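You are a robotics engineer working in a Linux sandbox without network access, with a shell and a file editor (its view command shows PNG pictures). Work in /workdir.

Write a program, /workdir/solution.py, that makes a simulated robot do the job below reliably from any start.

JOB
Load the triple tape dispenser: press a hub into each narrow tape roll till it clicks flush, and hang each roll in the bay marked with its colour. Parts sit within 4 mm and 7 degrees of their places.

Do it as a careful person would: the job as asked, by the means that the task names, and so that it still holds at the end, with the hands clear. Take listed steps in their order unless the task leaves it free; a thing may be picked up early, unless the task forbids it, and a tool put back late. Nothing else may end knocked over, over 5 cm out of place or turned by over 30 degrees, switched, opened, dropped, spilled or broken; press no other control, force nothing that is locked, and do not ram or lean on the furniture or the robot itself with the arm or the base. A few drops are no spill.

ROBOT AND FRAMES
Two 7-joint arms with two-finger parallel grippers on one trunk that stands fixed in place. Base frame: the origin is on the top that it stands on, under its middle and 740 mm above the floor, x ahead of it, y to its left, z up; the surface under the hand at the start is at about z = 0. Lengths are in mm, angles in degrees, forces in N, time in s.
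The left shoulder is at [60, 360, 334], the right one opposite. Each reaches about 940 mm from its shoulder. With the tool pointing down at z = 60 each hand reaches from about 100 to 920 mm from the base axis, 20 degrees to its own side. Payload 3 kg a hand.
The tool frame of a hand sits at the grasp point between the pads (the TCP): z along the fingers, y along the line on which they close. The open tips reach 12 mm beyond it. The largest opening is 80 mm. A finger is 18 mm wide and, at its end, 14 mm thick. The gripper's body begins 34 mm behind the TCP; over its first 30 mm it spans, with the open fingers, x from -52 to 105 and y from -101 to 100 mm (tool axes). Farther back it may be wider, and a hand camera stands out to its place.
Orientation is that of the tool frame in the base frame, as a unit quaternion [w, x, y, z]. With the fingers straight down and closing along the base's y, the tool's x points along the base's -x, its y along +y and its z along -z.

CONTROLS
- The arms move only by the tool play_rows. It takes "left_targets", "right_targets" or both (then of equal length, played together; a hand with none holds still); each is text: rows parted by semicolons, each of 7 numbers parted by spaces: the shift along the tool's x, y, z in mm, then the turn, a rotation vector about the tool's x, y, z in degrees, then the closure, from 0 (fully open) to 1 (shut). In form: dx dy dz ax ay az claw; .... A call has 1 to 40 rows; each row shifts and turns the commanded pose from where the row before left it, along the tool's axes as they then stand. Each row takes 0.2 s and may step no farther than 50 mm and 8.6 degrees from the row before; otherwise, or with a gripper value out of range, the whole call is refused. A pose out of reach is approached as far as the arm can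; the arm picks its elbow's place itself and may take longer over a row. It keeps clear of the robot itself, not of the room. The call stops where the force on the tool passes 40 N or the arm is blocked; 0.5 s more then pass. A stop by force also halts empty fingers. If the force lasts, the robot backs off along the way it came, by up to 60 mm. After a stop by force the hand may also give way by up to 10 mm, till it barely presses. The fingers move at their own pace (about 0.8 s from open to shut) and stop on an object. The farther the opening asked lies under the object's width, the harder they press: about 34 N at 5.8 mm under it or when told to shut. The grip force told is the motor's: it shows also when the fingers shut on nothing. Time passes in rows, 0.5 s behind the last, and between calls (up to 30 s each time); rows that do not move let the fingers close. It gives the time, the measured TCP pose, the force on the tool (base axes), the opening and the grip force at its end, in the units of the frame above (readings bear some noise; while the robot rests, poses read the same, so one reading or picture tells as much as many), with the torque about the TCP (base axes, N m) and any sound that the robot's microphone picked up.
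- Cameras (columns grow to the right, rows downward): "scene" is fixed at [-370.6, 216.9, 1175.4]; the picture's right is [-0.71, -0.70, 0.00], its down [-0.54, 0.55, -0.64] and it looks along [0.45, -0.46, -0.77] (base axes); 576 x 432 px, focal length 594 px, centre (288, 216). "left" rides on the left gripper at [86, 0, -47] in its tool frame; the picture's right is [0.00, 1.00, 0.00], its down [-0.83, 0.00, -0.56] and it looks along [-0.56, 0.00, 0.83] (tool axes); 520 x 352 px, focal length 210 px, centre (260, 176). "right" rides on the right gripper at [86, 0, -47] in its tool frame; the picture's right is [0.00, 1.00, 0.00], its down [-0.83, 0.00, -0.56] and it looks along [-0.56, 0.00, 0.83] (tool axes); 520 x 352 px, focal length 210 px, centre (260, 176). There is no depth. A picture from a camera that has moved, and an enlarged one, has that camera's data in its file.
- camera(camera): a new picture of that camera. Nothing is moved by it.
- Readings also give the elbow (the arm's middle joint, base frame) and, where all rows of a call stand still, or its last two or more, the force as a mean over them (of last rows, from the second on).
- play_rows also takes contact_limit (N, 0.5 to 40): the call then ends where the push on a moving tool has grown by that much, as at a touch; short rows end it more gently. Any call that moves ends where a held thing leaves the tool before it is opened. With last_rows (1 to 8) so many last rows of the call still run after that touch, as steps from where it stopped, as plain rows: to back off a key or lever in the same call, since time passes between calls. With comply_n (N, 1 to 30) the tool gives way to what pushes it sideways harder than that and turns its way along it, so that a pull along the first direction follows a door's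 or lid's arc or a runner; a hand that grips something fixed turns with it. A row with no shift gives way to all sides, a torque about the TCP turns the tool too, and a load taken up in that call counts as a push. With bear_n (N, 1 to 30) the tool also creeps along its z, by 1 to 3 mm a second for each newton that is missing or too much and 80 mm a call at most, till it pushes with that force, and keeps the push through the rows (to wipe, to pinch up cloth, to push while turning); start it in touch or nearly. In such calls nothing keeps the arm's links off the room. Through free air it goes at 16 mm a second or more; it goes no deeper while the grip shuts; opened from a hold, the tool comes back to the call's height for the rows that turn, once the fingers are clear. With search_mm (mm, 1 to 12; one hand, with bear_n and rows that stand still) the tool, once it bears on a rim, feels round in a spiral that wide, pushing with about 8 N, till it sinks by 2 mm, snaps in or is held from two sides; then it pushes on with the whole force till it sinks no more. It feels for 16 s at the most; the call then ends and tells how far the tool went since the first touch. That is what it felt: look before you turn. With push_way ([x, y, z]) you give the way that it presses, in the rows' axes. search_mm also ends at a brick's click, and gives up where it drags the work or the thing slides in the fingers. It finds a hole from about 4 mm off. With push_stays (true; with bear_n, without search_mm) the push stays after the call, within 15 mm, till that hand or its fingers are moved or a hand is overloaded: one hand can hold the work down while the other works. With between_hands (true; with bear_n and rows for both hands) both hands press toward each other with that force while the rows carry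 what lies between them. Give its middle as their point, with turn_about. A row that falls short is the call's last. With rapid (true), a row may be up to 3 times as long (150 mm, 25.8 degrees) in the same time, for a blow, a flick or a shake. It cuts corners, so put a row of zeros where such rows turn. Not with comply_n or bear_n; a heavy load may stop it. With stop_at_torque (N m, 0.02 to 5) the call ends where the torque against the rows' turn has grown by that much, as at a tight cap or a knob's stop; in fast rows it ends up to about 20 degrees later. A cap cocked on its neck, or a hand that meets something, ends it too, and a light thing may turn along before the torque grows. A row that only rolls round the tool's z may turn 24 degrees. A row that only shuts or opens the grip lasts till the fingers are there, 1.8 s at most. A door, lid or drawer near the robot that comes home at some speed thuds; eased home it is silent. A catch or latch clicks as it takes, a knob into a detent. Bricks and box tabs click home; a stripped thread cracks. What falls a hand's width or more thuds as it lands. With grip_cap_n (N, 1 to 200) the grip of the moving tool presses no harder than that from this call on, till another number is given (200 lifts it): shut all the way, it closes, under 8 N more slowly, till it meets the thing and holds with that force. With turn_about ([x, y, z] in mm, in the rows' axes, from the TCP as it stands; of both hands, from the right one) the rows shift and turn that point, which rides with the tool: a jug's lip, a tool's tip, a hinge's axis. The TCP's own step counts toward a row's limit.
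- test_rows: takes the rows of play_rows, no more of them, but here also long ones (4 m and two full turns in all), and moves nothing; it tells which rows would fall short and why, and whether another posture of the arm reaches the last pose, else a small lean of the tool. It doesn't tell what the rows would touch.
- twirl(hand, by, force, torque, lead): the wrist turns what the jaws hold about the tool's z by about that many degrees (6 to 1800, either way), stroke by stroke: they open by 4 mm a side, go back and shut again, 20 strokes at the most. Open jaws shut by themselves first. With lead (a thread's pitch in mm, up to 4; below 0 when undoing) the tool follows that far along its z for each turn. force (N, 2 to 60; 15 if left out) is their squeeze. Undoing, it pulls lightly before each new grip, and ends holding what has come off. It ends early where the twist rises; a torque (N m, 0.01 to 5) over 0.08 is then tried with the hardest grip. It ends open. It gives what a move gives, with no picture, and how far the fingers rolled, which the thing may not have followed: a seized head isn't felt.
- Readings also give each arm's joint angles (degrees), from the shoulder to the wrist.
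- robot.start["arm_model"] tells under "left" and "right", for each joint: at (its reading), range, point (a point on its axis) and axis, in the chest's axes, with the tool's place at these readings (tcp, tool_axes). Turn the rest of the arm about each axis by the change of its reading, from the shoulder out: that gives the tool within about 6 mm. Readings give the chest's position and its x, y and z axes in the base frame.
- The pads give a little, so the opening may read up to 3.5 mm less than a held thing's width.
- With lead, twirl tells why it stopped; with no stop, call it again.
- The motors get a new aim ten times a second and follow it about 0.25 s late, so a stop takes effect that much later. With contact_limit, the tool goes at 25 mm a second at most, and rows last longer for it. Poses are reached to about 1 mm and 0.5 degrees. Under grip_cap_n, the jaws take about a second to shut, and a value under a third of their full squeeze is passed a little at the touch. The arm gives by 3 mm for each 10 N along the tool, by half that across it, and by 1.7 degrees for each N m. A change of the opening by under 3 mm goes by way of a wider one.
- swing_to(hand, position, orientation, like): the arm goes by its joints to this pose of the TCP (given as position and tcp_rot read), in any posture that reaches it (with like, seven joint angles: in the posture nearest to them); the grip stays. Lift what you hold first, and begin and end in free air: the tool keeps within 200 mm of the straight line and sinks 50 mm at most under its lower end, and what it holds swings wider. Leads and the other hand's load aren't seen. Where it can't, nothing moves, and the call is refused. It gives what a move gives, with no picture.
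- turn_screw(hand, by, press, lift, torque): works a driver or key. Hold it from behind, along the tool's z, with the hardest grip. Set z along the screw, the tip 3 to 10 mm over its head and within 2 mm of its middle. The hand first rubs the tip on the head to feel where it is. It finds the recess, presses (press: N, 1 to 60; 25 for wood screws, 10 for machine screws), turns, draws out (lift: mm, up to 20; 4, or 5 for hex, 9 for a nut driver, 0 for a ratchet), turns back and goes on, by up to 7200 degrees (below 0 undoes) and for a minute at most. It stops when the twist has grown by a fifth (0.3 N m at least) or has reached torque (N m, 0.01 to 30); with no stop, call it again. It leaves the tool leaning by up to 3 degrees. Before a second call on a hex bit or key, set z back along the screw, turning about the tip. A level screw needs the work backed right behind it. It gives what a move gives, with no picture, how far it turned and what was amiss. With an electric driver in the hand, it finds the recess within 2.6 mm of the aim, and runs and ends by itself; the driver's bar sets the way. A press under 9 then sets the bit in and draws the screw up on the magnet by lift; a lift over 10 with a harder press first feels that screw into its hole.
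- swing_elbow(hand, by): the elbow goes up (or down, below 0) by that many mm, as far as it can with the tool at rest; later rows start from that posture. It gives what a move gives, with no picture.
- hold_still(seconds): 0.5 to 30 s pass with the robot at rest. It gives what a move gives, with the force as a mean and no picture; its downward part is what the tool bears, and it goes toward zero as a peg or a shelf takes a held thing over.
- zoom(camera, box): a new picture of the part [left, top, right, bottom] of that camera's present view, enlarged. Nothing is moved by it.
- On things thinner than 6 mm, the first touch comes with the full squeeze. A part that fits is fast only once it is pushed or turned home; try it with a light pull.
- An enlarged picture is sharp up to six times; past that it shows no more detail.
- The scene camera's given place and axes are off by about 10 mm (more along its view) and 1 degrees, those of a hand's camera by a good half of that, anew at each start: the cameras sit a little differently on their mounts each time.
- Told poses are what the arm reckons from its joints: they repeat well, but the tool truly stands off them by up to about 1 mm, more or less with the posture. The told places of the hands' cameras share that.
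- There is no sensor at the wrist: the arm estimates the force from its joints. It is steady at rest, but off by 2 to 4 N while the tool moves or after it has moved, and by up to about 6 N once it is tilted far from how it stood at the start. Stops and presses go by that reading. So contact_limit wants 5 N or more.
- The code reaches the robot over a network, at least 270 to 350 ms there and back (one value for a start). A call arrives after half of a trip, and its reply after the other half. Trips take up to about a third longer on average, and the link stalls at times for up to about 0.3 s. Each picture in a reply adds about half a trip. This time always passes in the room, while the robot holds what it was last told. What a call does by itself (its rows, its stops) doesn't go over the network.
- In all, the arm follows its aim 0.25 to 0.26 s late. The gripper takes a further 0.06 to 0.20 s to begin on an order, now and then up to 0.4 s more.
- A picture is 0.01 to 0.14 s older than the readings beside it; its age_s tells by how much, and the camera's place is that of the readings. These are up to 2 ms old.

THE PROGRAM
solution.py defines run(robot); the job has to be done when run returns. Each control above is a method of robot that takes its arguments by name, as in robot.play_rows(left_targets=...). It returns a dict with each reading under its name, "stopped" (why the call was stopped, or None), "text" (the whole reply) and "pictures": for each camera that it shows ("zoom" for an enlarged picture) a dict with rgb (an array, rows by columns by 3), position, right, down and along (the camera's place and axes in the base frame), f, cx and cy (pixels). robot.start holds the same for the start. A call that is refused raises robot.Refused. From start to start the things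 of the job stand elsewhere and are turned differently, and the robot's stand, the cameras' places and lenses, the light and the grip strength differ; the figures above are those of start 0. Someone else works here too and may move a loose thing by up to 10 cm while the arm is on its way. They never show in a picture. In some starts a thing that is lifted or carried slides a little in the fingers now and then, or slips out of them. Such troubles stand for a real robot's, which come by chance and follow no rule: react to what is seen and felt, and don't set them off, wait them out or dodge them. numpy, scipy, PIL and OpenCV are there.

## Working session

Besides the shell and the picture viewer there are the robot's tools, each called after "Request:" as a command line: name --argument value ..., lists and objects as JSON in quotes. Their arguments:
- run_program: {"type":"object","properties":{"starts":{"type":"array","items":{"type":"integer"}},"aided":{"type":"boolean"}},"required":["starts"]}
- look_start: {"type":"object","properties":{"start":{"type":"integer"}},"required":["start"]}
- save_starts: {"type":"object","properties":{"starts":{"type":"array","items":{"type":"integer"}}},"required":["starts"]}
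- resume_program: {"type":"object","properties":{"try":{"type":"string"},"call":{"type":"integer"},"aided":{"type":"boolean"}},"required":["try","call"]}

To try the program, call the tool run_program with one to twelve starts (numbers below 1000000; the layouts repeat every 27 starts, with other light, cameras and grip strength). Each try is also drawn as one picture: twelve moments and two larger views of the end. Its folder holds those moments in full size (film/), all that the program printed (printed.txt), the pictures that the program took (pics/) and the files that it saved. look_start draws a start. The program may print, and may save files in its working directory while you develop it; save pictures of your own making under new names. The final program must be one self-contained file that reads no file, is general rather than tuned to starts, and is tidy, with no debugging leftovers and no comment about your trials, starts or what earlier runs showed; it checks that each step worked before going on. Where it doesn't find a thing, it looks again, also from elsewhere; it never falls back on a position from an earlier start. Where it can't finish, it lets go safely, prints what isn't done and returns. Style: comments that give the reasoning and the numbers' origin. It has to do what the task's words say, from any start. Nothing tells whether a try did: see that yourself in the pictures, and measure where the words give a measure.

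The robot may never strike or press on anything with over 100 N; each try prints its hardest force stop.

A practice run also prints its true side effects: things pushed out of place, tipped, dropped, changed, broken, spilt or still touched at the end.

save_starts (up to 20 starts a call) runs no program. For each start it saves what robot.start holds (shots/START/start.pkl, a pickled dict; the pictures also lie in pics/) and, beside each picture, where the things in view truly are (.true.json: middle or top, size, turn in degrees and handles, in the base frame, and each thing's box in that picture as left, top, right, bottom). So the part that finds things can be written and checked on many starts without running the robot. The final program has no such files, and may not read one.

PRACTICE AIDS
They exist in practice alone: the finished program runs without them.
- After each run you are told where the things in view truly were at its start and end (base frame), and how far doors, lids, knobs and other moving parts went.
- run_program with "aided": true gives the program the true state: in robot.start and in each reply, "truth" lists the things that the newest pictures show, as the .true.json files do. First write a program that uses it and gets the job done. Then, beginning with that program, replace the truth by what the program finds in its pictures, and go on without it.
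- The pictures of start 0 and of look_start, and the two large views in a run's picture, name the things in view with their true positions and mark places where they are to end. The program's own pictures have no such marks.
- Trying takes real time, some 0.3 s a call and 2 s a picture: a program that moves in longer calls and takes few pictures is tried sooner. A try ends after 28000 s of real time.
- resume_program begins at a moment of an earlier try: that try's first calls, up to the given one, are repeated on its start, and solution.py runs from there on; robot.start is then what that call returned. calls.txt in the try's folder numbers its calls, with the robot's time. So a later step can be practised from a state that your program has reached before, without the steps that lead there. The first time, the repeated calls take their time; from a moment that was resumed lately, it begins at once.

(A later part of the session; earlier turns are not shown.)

Request:
run_program --starts '[216,217,220,223,225,226,227,228,231,233,237,239]'

```text
start 216: the program ran to its end; ended at 492 s after 230 calls; force stops 0; side effects: none; picture: runs/027_start216/film.png
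truly, at the start (base frame, mm): triple tape dispenser middle [322.0, -369.0, 46.0], turned -93.0 degrees; narrow red tape roll middle [341.0, -743.0, 24.0], turned -157.0 degrees; narrow green tape roll middle [108.0, -695.0, 21.0], turned 140.0 degrees; narrow yellow tape roll middle [132.0, -533.0, 20.0], turned 171.0 degrees; tape hub middle [454.0, -171.0, 21.0], turned -79.0 degrees; tape hub middle [129.0, -137.0, 21.0], turned 93.0 degrees; tape hub middle [253.0, -214.0, 24.0], turned 90.0 degrees; steel roller middle [300.0, 13.0, 23.0], turned 90.0 degrees; hub board middle [300.0, -160.0, 6.0], turned -90.0 degrees; steel roller middle [300.0, 75.0, 23.0], turned 90.0 degrees; roller board middle [300.0, 75.0, 7.0], turned -90.0 degrees; tape loading leaflet middle [614.0, -370.0, 133.0], turned -90.0 degrees; tape roll board middle [264.0, -643.0, 6.0], turned -104.0 degrees; rubber roller middle [300.0, 137.0, 23.0], turned 90.0 degrees
truly, at the end (base frame, mm): triple tape dispenser middle [322.0, -369.0, 46.0], turned -93.0 degrees; narrow red tape roll middle [359.0, -321.0, 70.0], turned -3.0 degrees; narrow green tape roll middle [357.0, -372.0, 70.0], turned 177.0 degrees; narrow yellow tape roll middle [355.0, -420.0, 70.0], turned 177.0 degrees; tape hub middle [359.0, -321.0, 70.0], turned -3.0 degrees; tape hub middle [355.0, -420.0, 70.0], turned -3.0 degrees; tape hub middle [357.0, -372.0, 70.0], turned 177.0 degrees; hub board middle [300.0, -160.0, 6.0], turned -90.0 degrees; tape loading leaflet middle [614.0, -370.0, 133.0], turned -90.0 degrees; steel roller middle [300.0, 13.0, 23.0], turned 90.0 degrees

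start 217: the program ran to its end; ended at 496 s after 245 calls; force stops 0; side effects: none; picture: runs/027_start217/film.png
truly, at the start (base frame, mm): triple tape dispenser middle [266.0, -153.0, 46.0], turned -87.0 degrees; narrow red tape roll middle [373.0, -588.0, 24.0], turned -133.0 degrees; narrow green tape roll middle [196.0, -554.0, 21.0], turned -52.0 degrees; narrow yellow tape roll middle [262.0, -374.0, 24.0], turned -173.0 degrees; tape hub middle [194.0, 107.0, 24.0], turned 95.0 degrees; tape hub middle [293.0, 62.0, 24.0], turned 95.0 degrees; tape hub middle [205.0, 0.0, 24.0], turned 95.0 degrees; tape loading leaflet middle [591.0, -70.0, 133.0], turned -85.0 degrees; tape roll board middle [341.0, -462.0, 6.0], turned -93.0 degrees
truly, at the end (base frame, mm): triple tape dispenser middle [266.0, -153.0, 46.0], turned -87.0 degrees; narrow red tape roll middle [300.0, -101.0, 70.0], turned -177.0 degrees; narrow green tape roll middle [302.0, -151.0, 70.0], turned -177.0 degrees; narrow yellow tape roll middle [304.0, -202.0, 70.0], turned -177.0 degrees; tape hub middle [302.0, -151.0, 70.0], turned -177.0 degrees; tape hub middle [300.0, -101.0, 70.0], turned 3.0 degrees; tape hub middle [304.0, -202.0, 70.0], turned -177.0 degrees; tape loading leaflet middle [591.0, -70.0, 133.0], turned -85.0 degrees; hub board middle [246.0, 58.0, 6.0], turned -85.0 degrees; steel roller middle [300.0, 213.0, 23.0], turned 90.0 degrees
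Setback: the green roll has moved
Setback: the green roll has moved

start 220: the program ran to its end; ended at 481 s after 226 calls; force stops 0; side effects: none; picture: runs/027_start220/film.png
truly, at the start (base frame, mm): triple tape dispenser middle [326.0, -352.0, 46.0], turned -91.0 degrees; narrow red tape roll middle [404.0, -512.0, 24.0], turned -83.0 degrees; narrow green tape roll middle [269.0, -761.0, 20.0], turned 103.0 degrees; narrow yellow tape roll middle [119.0, -550.0, 19.0], turned -130.0 degrees; tape hub middle [197.0, -66.0, 24.0], turned 87.0 degrees; tape hub middle [288.0, -124.0, 24.0], turned 87.0 degrees; tape hub middle [192.0, -174.0, 24.0], turned 87.0 degrees; tape loading leaflet middle [582.0, -325.0, 133.0], turned -90.0 degrees; tape roll board middle [286.0, -602.0, 6.0], turned -89.0 degrees; steel roller middle [300.0, 13.0, 23.0], turned 90.0 degrees; steel roller middle [300.0, 75.0, 23.0], turned 90.0 degrees; roller board middle [300.0, 75.0, 7.0], turned -90.0 degrees; rubber roller middle [300.0, 137.0, 23.0], turned 90.0 degrees; hub board middle [241.0, -122.0, 6.0], turned -93.0 degrees; thumb nut middle [450.0, 245.0, 8.0], turned 90.0 degrees
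truly, at the end (base frame, mm): triple tape dispenser middle [326.0, -352.0, 46.0], turned -91.0 degrees; narrow red tape roll middle [361.0, -304.0, 70.0], turned -1.0 degrees; narrow green tape roll middle [361.0, -352.0, 70.0], turned 179.0 degrees; narrow yellow tape roll middle [360.0, -405.0, 70.0], turned -1.0 degrees; tape hub middle [361.0, -352.0, 70.0], turned -1.0 degrees; tape hub middle [361.0, -304.0, 70.0], turned 179.0 degrees; tape hub middle [360.0, -405.0, 70.0], turned 179.0 degrees; tape loading leaflet middle [582.0, -325.0, 133.0], turned -90.0 degrees; hub board middle [241.0, -122.0, 6.0], turned -93.0 degrees; steel roller middle [300.0, 13.0, 23.0], turned 90.0 degrees; tape roll board middle [286.0, -602.0, 6.0], turned -89.0 degrees

start 223: the program ran to its end; ended at 693 s after 336 calls; force stops 0; side effects: none; picture: runs/027_start223/film.png
truly, at the start (base frame, mm): triple tape dispenser middle [282.0, -351.0, 46.0], turned -90.0 degrees; narrow red tape roll middle [331.0, -535.0, 24.0], turned -104.0 degrees; narrow green tape roll middle [169.0, -732.0, 21.0], turned -91.0 degrees; narrow yellow tape roll middle [124.0, -535.0, 21.0], turned 56.0 degrees; tape hub middle [267.0, -95.0, 24.0], turned 90.0 degrees; tape hub middle [461.0, -258.0, 21.0], turned 179.0 degrees; tape hub middle [267.0, -203.0, 24.0], turned 90.0 degrees; steel roller middle [300.0, 13.0, 23.0], turned 90.0 degrees; steel roller middle [300.0, 75.0, 23.0], turned 90.0 degrees; roller board middle [300.0, 75.0, 7.0], turned -90.0 degrees; hub board middle [314.0, -149.0, 6.0], turned -90.0 degrees; rubber roller middle [300.0, 137.0, 23.0], turned 90.0 degrees; thumb nut middle [450.0, 245.0, 8.0], turned 90.0 degrees
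truly, at the end (base frame, mm): triple tape dispenser middle [282.0, -351.0, 46.0], turned -90.0 degrees; narrow red tape roll middle [317.0, -301.0, 70.0], turned 0.0 degrees; narrow green tape roll middle [317.0, -352.0, 70.0], turned 0.0 degrees; narrow yellow tape roll middle [317.0, -399.0, 70.0], turned 180.0 degrees; tape hub middle [317.0, -352.0, 70.0], turned 0.0 degrees; tape hub middle [317.0, -301.0, 70.0], turned 180.0 degrees; tape hub middle [317.0, -399.0, 70.0], turned 0.0 degrees; hub board middle [314.0, -149.0, 6.0], turned -90.0 degrees; tape loading leaflet middle [624.0, -379.0, 133.0], turned -89.0 degrees; steel roller middle [300.0, 13.0, 23.0], turned 90.0 degrees; tape roll board middle [264.0, -598.0, 6.0], turned -89.0 degrees
Setback: the red roll has moved
Setback: the red roll has moved
Setback: the green roll does not sit in the hand as it should
Setback: the right hand did not get there (stopped in row 1 (right hand): the held thing left the tool; the commanded pose is now the measured one)
Setback: the fingers met something on the way to the yellow roll
Setback: the yellow roll has moved
Setback: the fingers met something on the way to the yellow roll

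start 225: the program ran to its end; ended at 538 s after 249 calls; force stops 0; side effects: none; picture: runs/027_start225/film.png
truly, at the start (base frame, mm): triple tape dispenser middle [310.0, -329.0, 46.0], turned -90.0 degrees; narrow red tape roll middle [291.0, -540.0, 24.0], turned 62.0 degrees; narrow green tape roll middle [178.0, -728.0, 22.0], turned -175.0 degrees; narrow yellow tape roll middle [95.0, -600.0, 24.0], turned 98.0 degrees; tape hub middle [173.0, -31.0, 24.0], turned 84.0 degrees; tape hub middle [261.0, -94.0, 24.0], turned 84.0 degrees; tape hub middle [162.0, -138.0, 24.0], turned 84.0 degrees; tape loading leaflet middle [545.0, -254.0, 133.0], turned -90.0 degrees; tape roll board middle [197.0, -587.0, 6.0], turned -88.0 degrees; steel roller middle [250.0, 63.0, 23.0], turned 90.0 degrees; steel roller middle [250.0, 125.0, 23.0], turned 90.0 degrees
truly, at the end (base frame, mm): triple tape dispenser middle [310.0, -329.0, 46.0], turned -90.0 degrees; narrow red tape roll middle [344.0, -280.0, 70.0], turned 0.0 degrees; narrow green tape roll middle [344.0, -329.0, 70.0], turned 0.0 degrees; narrow yellow tape roll middle [344.0, -380.0, 70.0], turned -180.0 degrees; tape hub middle [344.0, -329.0, 70.0], turned -180.0 degrees; tape hub middle [344.0, -280.0, 70.0], turned 0.0 degrees; tape hub middle [344.0, -380.0, 70.0], turned -180.0 degrees; tape loading leaflet middle [545.0, -254.0, 133.0], turned -90.0 degrees; hub board middle [214.0, -89.0, 6.0], turned -96.0 degrees

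start 226: the program ran to its end; ended at 804 s after 383 calls; force stops 0; side effects: none; picture: runs/027_start226/film.png
truly, at the start (base frame, mm): triple tape dispenser middle [296.0, -265.0, 46.0], turned -83.0 degrees; narrow red tape roll middle [432.0, -529.0, 24.0], turned -13.0 degrees; narrow green tape roll middle [229.0, -691.0, 20.0], turned 123.0 degrees; narrow yellow tape roll middle [187.0, -517.0, 19.0], turned 13.0 degrees; tape hub middle [336.0, 24.0, 24.0], turned 93.0 degrees; tape hub middle [434.0, -24.0, 24.0], turned 93.0 degrees; tape hub middle [343.0, -84.0, 24.0], turned 93.0 degrees; tape loading leaflet middle [618.0, -264.0, 133.0], turned -89.0 degrees; hub board middle [387.0, -27.0, 6.0], turned -87.0 degrees; steel roller middle [300.0, 113.0, 23.0], turned 90.0 degrees
truly, at the end (base frame, mm): triple tape dispenser middle [296.0, -265.0, 46.0], turned -83.0 degrees; narrow red tape roll middle [325.0, -211.0, 70.0], turned 6.0 degrees; narrow green tape roll middle [330.0, -261.0, 70.0], turned -173.0 degrees; narrow yellow tape roll middle [337.0, -311.0, 70.0], turned -174.0 degrees; tape hub middle [337.0, -311.0, 70.0], turned -174.0 degrees; tape hub middle [330.0, -261.0, 70.0], turned 7.0 degrees; tape hub middle [325.0, -211.0, 70.0], turned 6.0 degrees; hub board middle [387.0, -27.0, 6.0], turned -87.0 degrees; tape loading leaflet middle [620.0, -264.0, 133.0], turned -89.0 degrees; steel roller middle [300.0, 113.0, 23.0], turned 90.0 degrees
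Setback: the red roll has slipped out of the hand
Setback: the red roll has moved
Setback: the red roll has moved
Setback: the right hand did not get there (stopped in row 11 (right hand): the held thing left the tool; the commanded pose is now the measured one)
Setback: the right hand did not get there (stopped in row 14 (right hand): the held thing left the tool; the commanded pose is now the measured one)
Setback: the right hand did not get there (stopped in row 1 (right hand): the held thing left the tool; the commanded pose is now the measured one)
Setback: the right hand did not get there (stopped in row 13 (right hand): the held thing left the tool; the commanded pose is now the measured one)
Setback: the right hand did not get there (stopped in row 5 (right hand): the held thing left the tool; the commanded pose is now the measured one)

start 227: the program ran to its end; ended at 614 s after 290 calls; force stops 0; side effects: none; picture: runs/027_start227/film.png
truly, at the start (base frame, mm): triple tape dispenser middle [308.0, -314.0, 46.0], turned -89.0 degrees; narrow red tape roll middle [397.0, -668.0, 24.0], turned -17.0 degrees; narrow green tape roll middle [174.0, -741.0, 20.0], turned 135.0 degrees; narrow yellow tape roll middle [140.0, -549.0, 19.0], turned -38.0 degrees; tape hub middle [267.0, -35.0, 24.0], turned 95.0 degrees; tape hub middle [365.0, -82.0, 24.0], turned 95.0 degrees; tape hub middle [276.0, -143.0, 24.0], turned 95.0 degrees; tape loading leaflet middle [557.0, -261.0, 133.0], turned -94.0 degrees; hub board middle [318.0, -85.0, 6.0], turned -85.0 degrees; tape roll board middle [299.0, -603.0, 6.0], turned -89.0 degrees
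truly, at the end (base frame, mm): triple tape dispenser middle [308.0, -314.0, 46.0], turned -89.0 degrees; narrow red tape roll middle [342.0, -264.0, 70.0], turned -180.0 degrees; narrow green tape roll middle [343.0, -315.0, 70.0], turned -179.0 degrees; narrow yellow tape roll middle [343.0, -364.0, 70.0], turned -180.0 degrees; tape hub middle [343.0, -315.0, 70.0], turned 1.0 degrees; tape hub middle [342.0, -264.0, 70.0], turned -180.0 degrees; tape hub middle [343.0, -364.0, 70.0], turned -180.0 degrees; tape loading leaflet middle [557.0, -261.0, 133.0], turned -94.0 degrees; hub board middle [318.0, -85.0, 6.0], turned -85.0 degrees; steel roller middle [250.0, 63.0, 23.0], turned 90.0 degrees
Setback: the right hand did not get there (stopped in row 16 (right hand): the held thing left the tool; the commanded pose is now the measured one)
Setback: the right hand did not get there (stopped in row 5 (right hand): the held thing left the tool; the commanded pose is now the measured one)
Setback: the right hand did not get there (stopped in row 8 (right hand): the held thing left the tool; the commanded pose is now the measured one)

start 228: the program ran to its end; ended at 586 s after 279 calls; force stops 0; side effects: none; picture: runs/027_start228/film.png
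truly, at the start (base frame, mm): triple tape dispenser middle [278.0, -64.0, 46.0], turned 93.0 degrees; narrow red tape roll middle [443.0, -455.0, 24.0], turned 108.0 degrees; narrow green tape roll middle [240.0, -510.0, 20.0], turned -101.0 degrees; narrow yellow tape roll middle [283.0, -293.0, 24.0], turned -169.0 degrees; tape hub middle [189.0, 223.0, 24.0], turned 81.0 degrees; tape hub middle [273.0, 154.0, 24.0], turned 81.0 degrees; tape hub middle [171.0, 117.0, 24.0], turned 81.0 degrees; tape loading leaflet middle [591.0, -38.0, 133.0], turned -90.0 degrees; tape roll board middle [345.0, -362.0, 6.0], turned -89.0 degrees; hub board middle [227.0, 162.0, 6.0], turned -99.0 degrees
truly, at the end (base frame, mm): triple tape dispenser middle [278.0, -64.0, 46.0], turned 93.0 degrees; narrow red tape roll middle [246.0, -116.0, 70.0], turned -177.0 degrees; narrow green tape roll middle [244.0, -66.0, 70.0], turned 3.0 degrees; narrow yellow tape roll middle [241.0, -16.0, 70.0], turned 3.0 degrees; tape hub middle [246.0, -116.0, 70.0], turned 3.0 degrees; tape hub middle [244.0, -66.0, 70.0], turned -177.0 degrees; tape hub middle [241.0, -16.0, 70.0], turned -177.0 degrees; tape loading leaflet middle [591.0, -38.0, 133.0], turned -90.0 degrees; hub board middle [227.0, 162.0, 6.0], turned -99.0 degrees; steel roller middle [300.0, 313.0, 23.0], turned 90.0 degrees
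Setback: the right hand did not get there (stopped in row 24 (right hand): the held thing left the tool; the commanded pose is now the measured one)
Setback: the right hand did not get there (stopped in row 1 (right hand): the held thing left the tool; the commanded pose is now the measured one)
Setback: the green roll has slipped out of the hand

start 231: the program ran to its end; ended at 495 s after 231 calls; force stops 0; side effects: none; picture: runs/027_start231/film.png
truly, at the start (base frame, mm): triple tape dispenser middle [359.0, -373.0, 46.0], turned -99.0 degrees; narrow red tape roll middle [355.0, -672.0, 24.0], turned 6.0 degrees; narrow green tape roll middle [145.0, -720.0, 23.0], turned -91.0 degrees; narrow yellow tape roll middle [205.0, -560.0, 24.0], turned -39.0 degrees; tape hub middle [213.0, -99.0, 24.0], turned 91.0 degrees; tape hub middle [308.0, -152.0, 24.0], turned 91.0 degrees; tape hub middle [214.0, -207.0, 24.0], turned 91.0 degrees; steel roller middle [300.0, 13.0, 23.0], turned 90.0 degrees; steel roller middle [300.0, 75.0, 23.0], turned 90.0 degrees; roller board middle [300.0, 75.0, 7.0], turned -90.0 degrees; rubber roller middle [300.0, 137.0, 23.0], turned 90.0 degrees; hub board middle [261.0, -153.0, 6.0], turned -89.0 degrees; thumb nut middle [450.0, 245.0, 8.0], turned 90.0 degrees; tape roll board middle [270.0, -645.0, 6.0], turned -107.0 degrees; tape loading leaflet middle [587.0, -372.0, 133.0], turned -90.0 degrees; thumb nut middle [450.0, 320.0, 8.0], turned 90.0 degrees
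truly, at the end (base frame, mm): triple tape dispenser middle [359.0, -373.0, 46.0], turned -99.0 degrees; narrow red tape roll middle [401.0, -329.0, 70.0], turned 171.0 degrees; narrow green tape roll middle [394.0, -379.0, 70.0], turned -9.0 degrees; narrow yellow tape roll middle [386.0, -429.0, 70.0], turned -9.0 degrees; tape hub middle [401.0, -329.0, 70.0], turned 171.0 degrees; tape hub middle [394.0, -379.0, 70.0], turned 171.0 degrees; tape hub middle [386.0, -429.0, 70.0], turned -9.0 degrees; tape loading leaflet middle [587.0, -372.0, 133.0], turned -90.0 degrees; hub board middle [261.0, -153.0, 6.0], turned -89.0 degrees; steel roller middle [300.0, 13.0, 23.0], turned 90.0 degrees

start 233: the program ran to its end; ended at 500 s after 233 calls; force stops 0; side effects: none; picture: runs/027_start233/film.png
truly, at the start (base frame, mm): triple tape dispenser middle [333.0, -275.0, 46.0], turned -88.0 degrees; narrow red tape roll middle [366.0, -448.0, 24.0], turned 92.0 degrees; narrow green tape roll middle [224.0, -695.0, 19.0], turned -49.0 degrees; narrow yellow tape roll middle [136.0, -540.0, 19.0], turned -166.0 degrees; tape hub middle [341.0, 6.0, 24.0], turned 75.0 degrees; tape hub middle [419.0, -70.0, 24.0], turned 75.0 degrees; tape hub middle [71.0, -174.0, 21.0], turned 60.0 degrees; tape loading leaflet middle [612.0, -234.0, 133.0], turned -89.0 degrees; hub board middle [373.0, -58.0, 6.0], turned -105.0 degrees
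truly, at the end (base frame, mm): triple tape dispenser middle [333.0, -275.0, 46.0], turned -88.0 degrees; narrow red tape roll middle [366.0, -224.0, 70.0], turned -178.0 degrees; narrow green tape roll middle [367.0, -274.0, 70.0], turned 2.0 degrees; narrow yellow tape roll middle [369.0, -325.0, 70.0], turned 2.0 degrees; tape hub middle [367.0, -274.0, 70.0], turned 2.0 degrees; tape hub middle [366.0, -224.0, 70.0], turned -178.0 degrees; tape hub middle [369.0, -325.0, 70.0], turned -178.0 degrees; hub board middle [373.0, -58.0, 6.0], turned -105.0 degrees; tape loading leaflet middle [612.0, -234.0, 133.0], turned -89.0 degrees; steel roller middle [300.0, 113.0, 23.0], turned 90.0 degrees; tape roll board middle [290.0, -527.0, 6.0], turned -87.0 degrees

start 237: the program ran to its end; ended at 2549 s after 1214 calls; force stops 0; side effects: none; picture: runs/027_start237/film.png
truly, at the start (base frame, mm): triple tape dispenser middle [312.0, -431.0, 46.0], turned 88.0 degrees; narrow red tape roll middle [331.0, -795.0, 24.0], turned -17.0 degrees; narrow green tape roll middle [149.0, -759.0, 24.0], turned -13.0 degrees; narrow yellow tape roll middle [114.0, -565.0, 19.0], turned 168.0 degrees; tape hub middle [145.0, -130.0, 21.0], turned -109.0 degrees; tape hub middle [368.0, -228.0, 24.0], turned 77.0 degrees; tape hub middle [264.0, -259.0, 24.0], turned 77.0 degrees; tape roll board middle [252.0, -687.0, 6.0], turned -105.0 degrees; hub board middle [322.0, -217.0, 6.0], turned -103.0 degrees
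truly, at the end (base frame, mm): triple tape dispenser middle [312.0, -431.0, 46.0], turned 88.0 degrees; narrow green tape roll middle [175.0, -748.0, 24.0], turned -18.0 degrees; narrow yellow tape roll middle [221.0, -602.0, 24.0], turned 121.0 degrees; tape hub middle [145.0, -129.0, 21.0], turned -109.0 degrees; tape hub middle [370.0, -237.0, 24.0], turned 110.0 degrees; tape hub middle [264.0, -261.0, 24.0], turned 75.0 degrees; hub board middle [324.0, -222.0, 6.0], turned -105.0 degrees; steel roller middle [250.0, -37.0, 23.0], turned 90.0 degrees; steel roller middle [250.0, 25.0, 23.0], turned 90.0 degrees; roller board middle [250.0, 25.0, 7.0], turned -90.0 degrees; tape loading leaflet middle [556.0, -488.0, 133.0], turned -90.0 degrees; rubber roller middle [250.0, 87.0, 23.0], turned 90.0 degrees
Setback: the green roll has moved
Setback: the red roll has moved
Setback: the red roll has moved
Setback: the red roll has moved
Setback: the red roll does not lie over a hole
Setback: the green roll has moved
Setback: the red roll has moved
Setback: the red roll has moved
Setback: the red roll has moved
Setback: the red roll has moved
Setback: the red roll has moved
Setback: the red roll has moved
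Setback: the red roll has moved
Setback: the red roll does not lie over a hole
Setback: the yellow roll has moved
Setback: the red roll has moved
Setback: the red roll has moved
Setback: the red roll has moved
Setback: the red roll has moved
Setback: the red roll has moved
Setback: the red roll has moved
Setback: the red roll has moved
Setback: the red roll has moved
Setback: the red roll has moved
Setback: the red roll has moved
Setback: the red roll has moved
Setback: the red roll has moved
Setback: the red roll has moved
Setback: the red roll has moved
Setback: the red roll has moved
Setback: the red roll has moved
Setback: the red roll has moved
Setback: the red roll has moved
Setback: the red roll has moved
Setback: the red roll has moved
Setback: the red roll has moved
Setback: the red roll has moved
Setback: the red roll has moved
Setback: the red roll has moved
Setback: the red roll has moved
Setback: the red roll has moved
Setback: the red roll has moved
Setback: the red roll has moved
Not done: no roll hangs in these bays: red, green, yellow

start 239: the program ran to its end; ended at 477 s after 227 calls; force stops 0; side effects: none; picture: runs/027_start239/film.png
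truly, at the start (base frame, mm): triple tape dispenser middle [296.0, -351.0, 46.0], turned -91.0 degrees; narrow red tape roll middle [347.0, -647.0, 24.0], turned -101.0 degrees; narrow green tape roll middle [158.0, -725.0, 22.0], turned 71.0 degrees; narrow yellow tape roll middle [122.0, -529.0, 23.0], turned 105.0 degrees; tape hub middle [218.0, -74.0, 24.0], turned 91.0 degrees; tape hub middle [313.0, -126.0, 24.0], turned 91.0 degrees; tape hub middle [220.0, -182.0, 24.0], turned 91.0 degrees; tape loading leaflet middle [546.0, -262.0, 133.0], turned -85.0 degrees; tape roll board middle [245.0, -587.0, 6.0], turned -93.0 degrees; roller track leaflet middle [614.0, 380.0, 133.0], turned -90.0 degrees; steel roller middle [300.0, 13.0, 23.0], turned 90.0 degrees
truly, at the end (base frame, mm): triple tape dispenser middle [296.0, -351.0, 46.0], turned -91.0 degrees; narrow red tape roll middle [333.0, -301.0, 70.0], turned -1.0 degrees; narrow green tape roll middle [331.0, -351.0, 70.0], turned 179.0 degrees; narrow yellow tape roll middle [330.0, -402.0, 70.0], turned 179.0 degrees; tape hub middle [331.0, -351.0, 70.0], turned -1.0 degrees; tape hub middle [333.0, -301.0, 70.0], turned 179.0 degrees; tape hub middle [330.0, -402.0, 70.0], turned 179.0 degrees; tape loading leaflet middle [546.0, -262.0, 133.0], turned -85.0 degrees; hub board middle [266.0, -127.0, 6.0], turned -89.0 degrees; steel roller middle [300.0, 13.0, 23.0], turned 90.0 degrees; tape roll board middle [245.0, -587.0, 6.0], turned -93.0 degrees
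```

```bash
cd /workdir; ls; wc -l src/*; head -c 6000 runs/027_start237/log.txt
```

```text
build.sh
dev
pics
runs
shots
solution.py
src
src_v1
src_v2
src_v3
start0
  151 src/a_base.py
  443 src/b_vision.py
  223 src/c_motion.py
  304 src/d_bench.py
  528 src/e_job.py
   70 src/z_debug.py
 1719 total
   1 go play l t0.9 cpu0.0 [550.1, -102.3, 352.9] F [0, 0, 0] op 79.9 q [41, 22, 2, 85, -1, 73, 44] 
   2 go play r t2.0 cpu0.0 [68.7, -780.1, 378.8] F [0, 0, 0] op 79.9 q [-82, -24, -6, 137, -3, 68, -86] 
   3 go play l t5.4 cpu0.0 [350.2, 250.4, 549.8] F [2, 0, 0] op 79.9 q [33, -42, -7, 124, -5, 98, 27] 
   4 begin swin l t7.3 cpu0.0 [328.0, 171.4, 895.3] F [0, 2, -6] op 79.9 q [34, -45, 0, 100, 1, 60, 0] 
   5 go play r t12.5 cpu0.1 [421.7, -573.4, 353.8] F [0, -2, 3] op 79.9 q [-59, -21, 30, 134, 0, 72, -53] 
   6 travel swin r t14.6 cpu0.0 [422.1, -573.3, 353.9] F [2, -3, 2] op 79.9 q [-26, -18, -1, 134, -10, 73, -44] 
   7 go play r t19.4 cpu0.0 [438.2, -183.5, 331.0] F [1, -2, 0] op 79.9 q [-1, -8, 28, 125, -3, 86, -15] 
   8 travel swin r t21.3 cpu0.0 [438.1, -183.5, 330.5] F [0, -1, 1] op 79.9 q [28, -7, 0, 125, -6, 87, -12] 
   9 go play r t24.0 cpu0.0 [329.9, -39.6, 320.1] F [1, -2, 2] op 79.9 q [38, -3, 12, 121, 0, 91, 0] 
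   10 camera
   11 go play r t27.4 cpu0.1 [430.8, -310.3, 320.0] F [-2, -2, 1] op 79.9 q [16, -10, -8, 129, -1, 91, 1] 
   12 camera
   13 go play r t32.1 cpu0.8 [365.0, -233.0, 200.7] F [1, -2, 0] op 79.9 q [13, -26, 12, 167, 8, 39, 74] 
   14 camera
   15 go play r t36.0 cpu0.1 [365.3, -232.4, 200.1] F [-1, -2, -1] op 79.9 q [26, -26, -4, 167, -3, 38, -3] 
   16 camera
   17 go play r t40.0 cpu0.1 [365.3, -232.2, 199.1] F [0, -2, -1] op 79.9 q [42, -27, -22, 166, -16, 40, -79] 
   18 camera
   19 go play r t42.4 cpu0.1 [365.6, -232.1, 199.9] F [2, 0, 1] op 79.9 q [48, -28, -29, 166, -20, 41, -111] 
   20 travel swin r t44.4 cpu0.0 [365.7, -232.1, 199.7] F [1, -1, 1] op 79.9 q [24, -25, -1, 166, -1, 39, -124] 
   21 go play r t46.6 cpu0.0 [365.3, -231.9, 200.5] F [1, -1, -1] op 79.9 q [33, -26, -12, 167, -8, 39, -169] 
   22 camera
CAL [6.54, -8.9, -20.34, -1.94, -0.66, 0.13] [  0.7  -0.5 -10.7]
> survey [V,V,V,V,V,V] 0
   23 go play r t60.9 cpu4.9 [394.1, -584.9, 306.2] F [0, 0, -1] op 79.9 q [-29, -12, 1, 134, -14, 77, -31] 
   24 go play r t64.1 cpu0.0 [327.5, -700.2, 320.4] F [0, 0, 1] op 79.9 q [-41, 0, -11, 118, 0, 92, 0] 
   25 camera
   26 go play r t68.3 cpu0.5 [338.9, -370.0, 320.8] F [0, -1, 0] op 79.9 q [-17, -28, 14, 145, 4, 92, -6] 
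   27 camera
> gather {}
< gather = [] grip None
< survey = None grip None
  BENCH [red[ 329.1 -795.1   33. ]t0.0,green[ 145.4 -763.5   24. ]t0.0,yellow[ 112.7 -566.6   21. ]t8.8,hub[ 367.6 -228.8   33. ]t0.0,hub[ 263.2 -259.8   24. ]t0.0,hub[ 144.4 -130.9   21. ]t0.0] P[ 312.5 -432.7    0. ]t0.0 P[ 250.5 -689.2    0. ]t0.0 set()
> grasp green[ 145.4 -763.5   24. ]t0.0 P[ 0. 46.  4.]t0.0
   28 jaws play r t73.6 cpu3.2 [339.8, -370.9, 321.1] F [0, -1, 0] op 36.4 q [-17, -28, 14, 145, 4, 92, -6] 
   29 go play r t78.1 cpu0.2 [149.3, -770.7, 162.4] F [2, 0, -1] op 36.4 q [-56, -4, -23, 152, -3, 31, 4] 
   30 camera
      fit find 1 outline [P[ 148.2 -760.9   27.3]t0.8,0.95]
      fit find 1 outline [P[ 148.5 -763.6   24. ]t0.0,0.60]
   31 go play r t80.3 cpu0.2 [103.2, -772.1, 77.8] F [0, -2, -1] op 36.4 q [-60, 12, -21, 153, 15, 17, -15] 
   32 camera
      fit grasp 2 outline [P[ 148.1 -760.    27.1]t1.0,0.87]
      fit grasp 2 outline [P[ 148.1 -761.5   24. ]t0.0,0.42]
      fit grasp 1 outline [P[ 148.1 -761.    24.2]t0.6,0.40]
PRINT Setback: the green roll has moved
> let_go
   33 g hold r t82.9 cpu0.2 [103.7, -771.9, 78.0] F [0, -2, -1] op 36.4 q [-60, 11, -21, 153, 14, 17, -14] 
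   34 jaws play r t84.2 cpu0.0 [103.7, -771.9, 77.9] F [0, -2, -1] op 44.3 q [-60, 11, -21, 153, 14, 17, -14] 
   35 go play r t85.7 cpu0.0 [103.6, -771.9, 128.2] F [1, -2, -1] op 44.3 q [-56, 1, -27, 154, 2, 25, -5] 
< let_go = None grip None
> grasp green[ 148.5 -763.6   24. ]t0.0 P[ 0. 46.  4.]t0.0
   36 jaws play r t87.9 cpu1.0 [103.6, -771.8, 128.3] F [1, -2, 0] op 36.4 q [-56, 1, -27, 154, 2, 25, -5] 
   37 go play r t89.3 cpu0.1 [154.0, -771.3, 162.8] F [0, -1, -1] op 36.4 q [-53, -4, -24, 152, -3, 32, 5] 
   38 camera
      fit find 1 outline [P[ 148.1 -760.9   27.3]t0.8,0.93]
      fit find 1 outline [P[ 148.8 -763.2   24. ]t0.0,0.59]
   39 go play r t91.6 cpu0.2 [103.1, -771.2, 77.6] F [0, 0, 0] op 36.4 q [-62, 11, -19, 153, 12, 17, -13] 
   40 camera
      fit grasp 2 outline [P[ 148.2 -759.7   27.4]t1.0,0.83]
      fit grasp 2 outline [P[ 148.2 -761.6   24. ]t0.0,0.38]
      fit grasp 1 outline [P[ 148.3 -760.9   24.2]t0.7,0.41]
   41 feel play r t95.5 cpu0.2 [102.5, -769.9, 27.7] F [1, 0, 2] op 36.4 q [-69, 21, -10, 151, 22, 10, -20] 
   42 jaws play r t96.9 cpu0.0 [102.6, -769.9, 27.9] F [1, 0, 2] op 16.6 q [-69, 21, -10, 151, 22, 10, -20] 
< grasp green[ 148.2 -761.6   24. ]t0.0 = None grip P[ 0.4 46.3  3.9]t0.2
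   43 go play r t98.8 cpu0.0 [103.4, -769.6, 77.7] F [0, -1, 0] op 16.6 q [-61, 11, -20, 153, 12, 17, -13] 
> put P[ 173.4 -740.5   24. ]t0.0
   44 go play r t100.0 cpu0.1 [126.8, -749.1, 78.3] F [0, -1, -1] op 16.6 q [-58, 9, -19, 157, 12, 15, -9] 
   45 camera
> check_grip V
      fit check_grip 1 outline [P[ 171.1 -739.5   78. ]t1.1,0.90]
< check_grip = None grip P[ 9.5 46.   1.3]t1.0
   46 feel play r t104.3 cpu0.1 [130.4, -758.9, 28.0] F [1, -2, 0] op 16.6 q [-65, 20, -10, 152, 23, 10, -17] ["stopped in row 12 (right hand): the force on the tool changed by as much as was asked; the commanded pose now lies on the row's line, as far along as "]
   47 jaws play r t105.8 cpu0.0 [130.2, -758.1, 27.7] F [1, -1, 0] op 35.6 q [-65, 20, -10, 152, 23, 10, -17] 
   48 go play r t107.2 cpu0.0 [130.1, -757.4, 77.7] F [-1, -2, 0] op 35.6 q [-58, 10, -20, 154, 13, 17, -10] 
< put = None grip None
> grasp red[ 329.1 -795.1   33. ]t0.0 P[  0. -46.   4.]t0.0
   49 go play r t111.5 cpu1.2 [329.3, -801.8, 171.2] F [0, -2, 0] op 35.6 q [-44, 9, -15, 133, 4, 38, -12] 
   50 camera
      fit find 1 outline [P[ 330.8 -796.4   27.7]t1.0,0.95]
      fit find 1 outline [P[ 332.6 -799.1   24. ]t0.0,0.58]
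   51 go play r t113.9 cpu0.2 [368.0, -769.7, 77.9] F [0, -1, 1] op 35.6 q [-41, 21, -11, 134, 9, 25, -9] 
   52 camera
      fit gr
```

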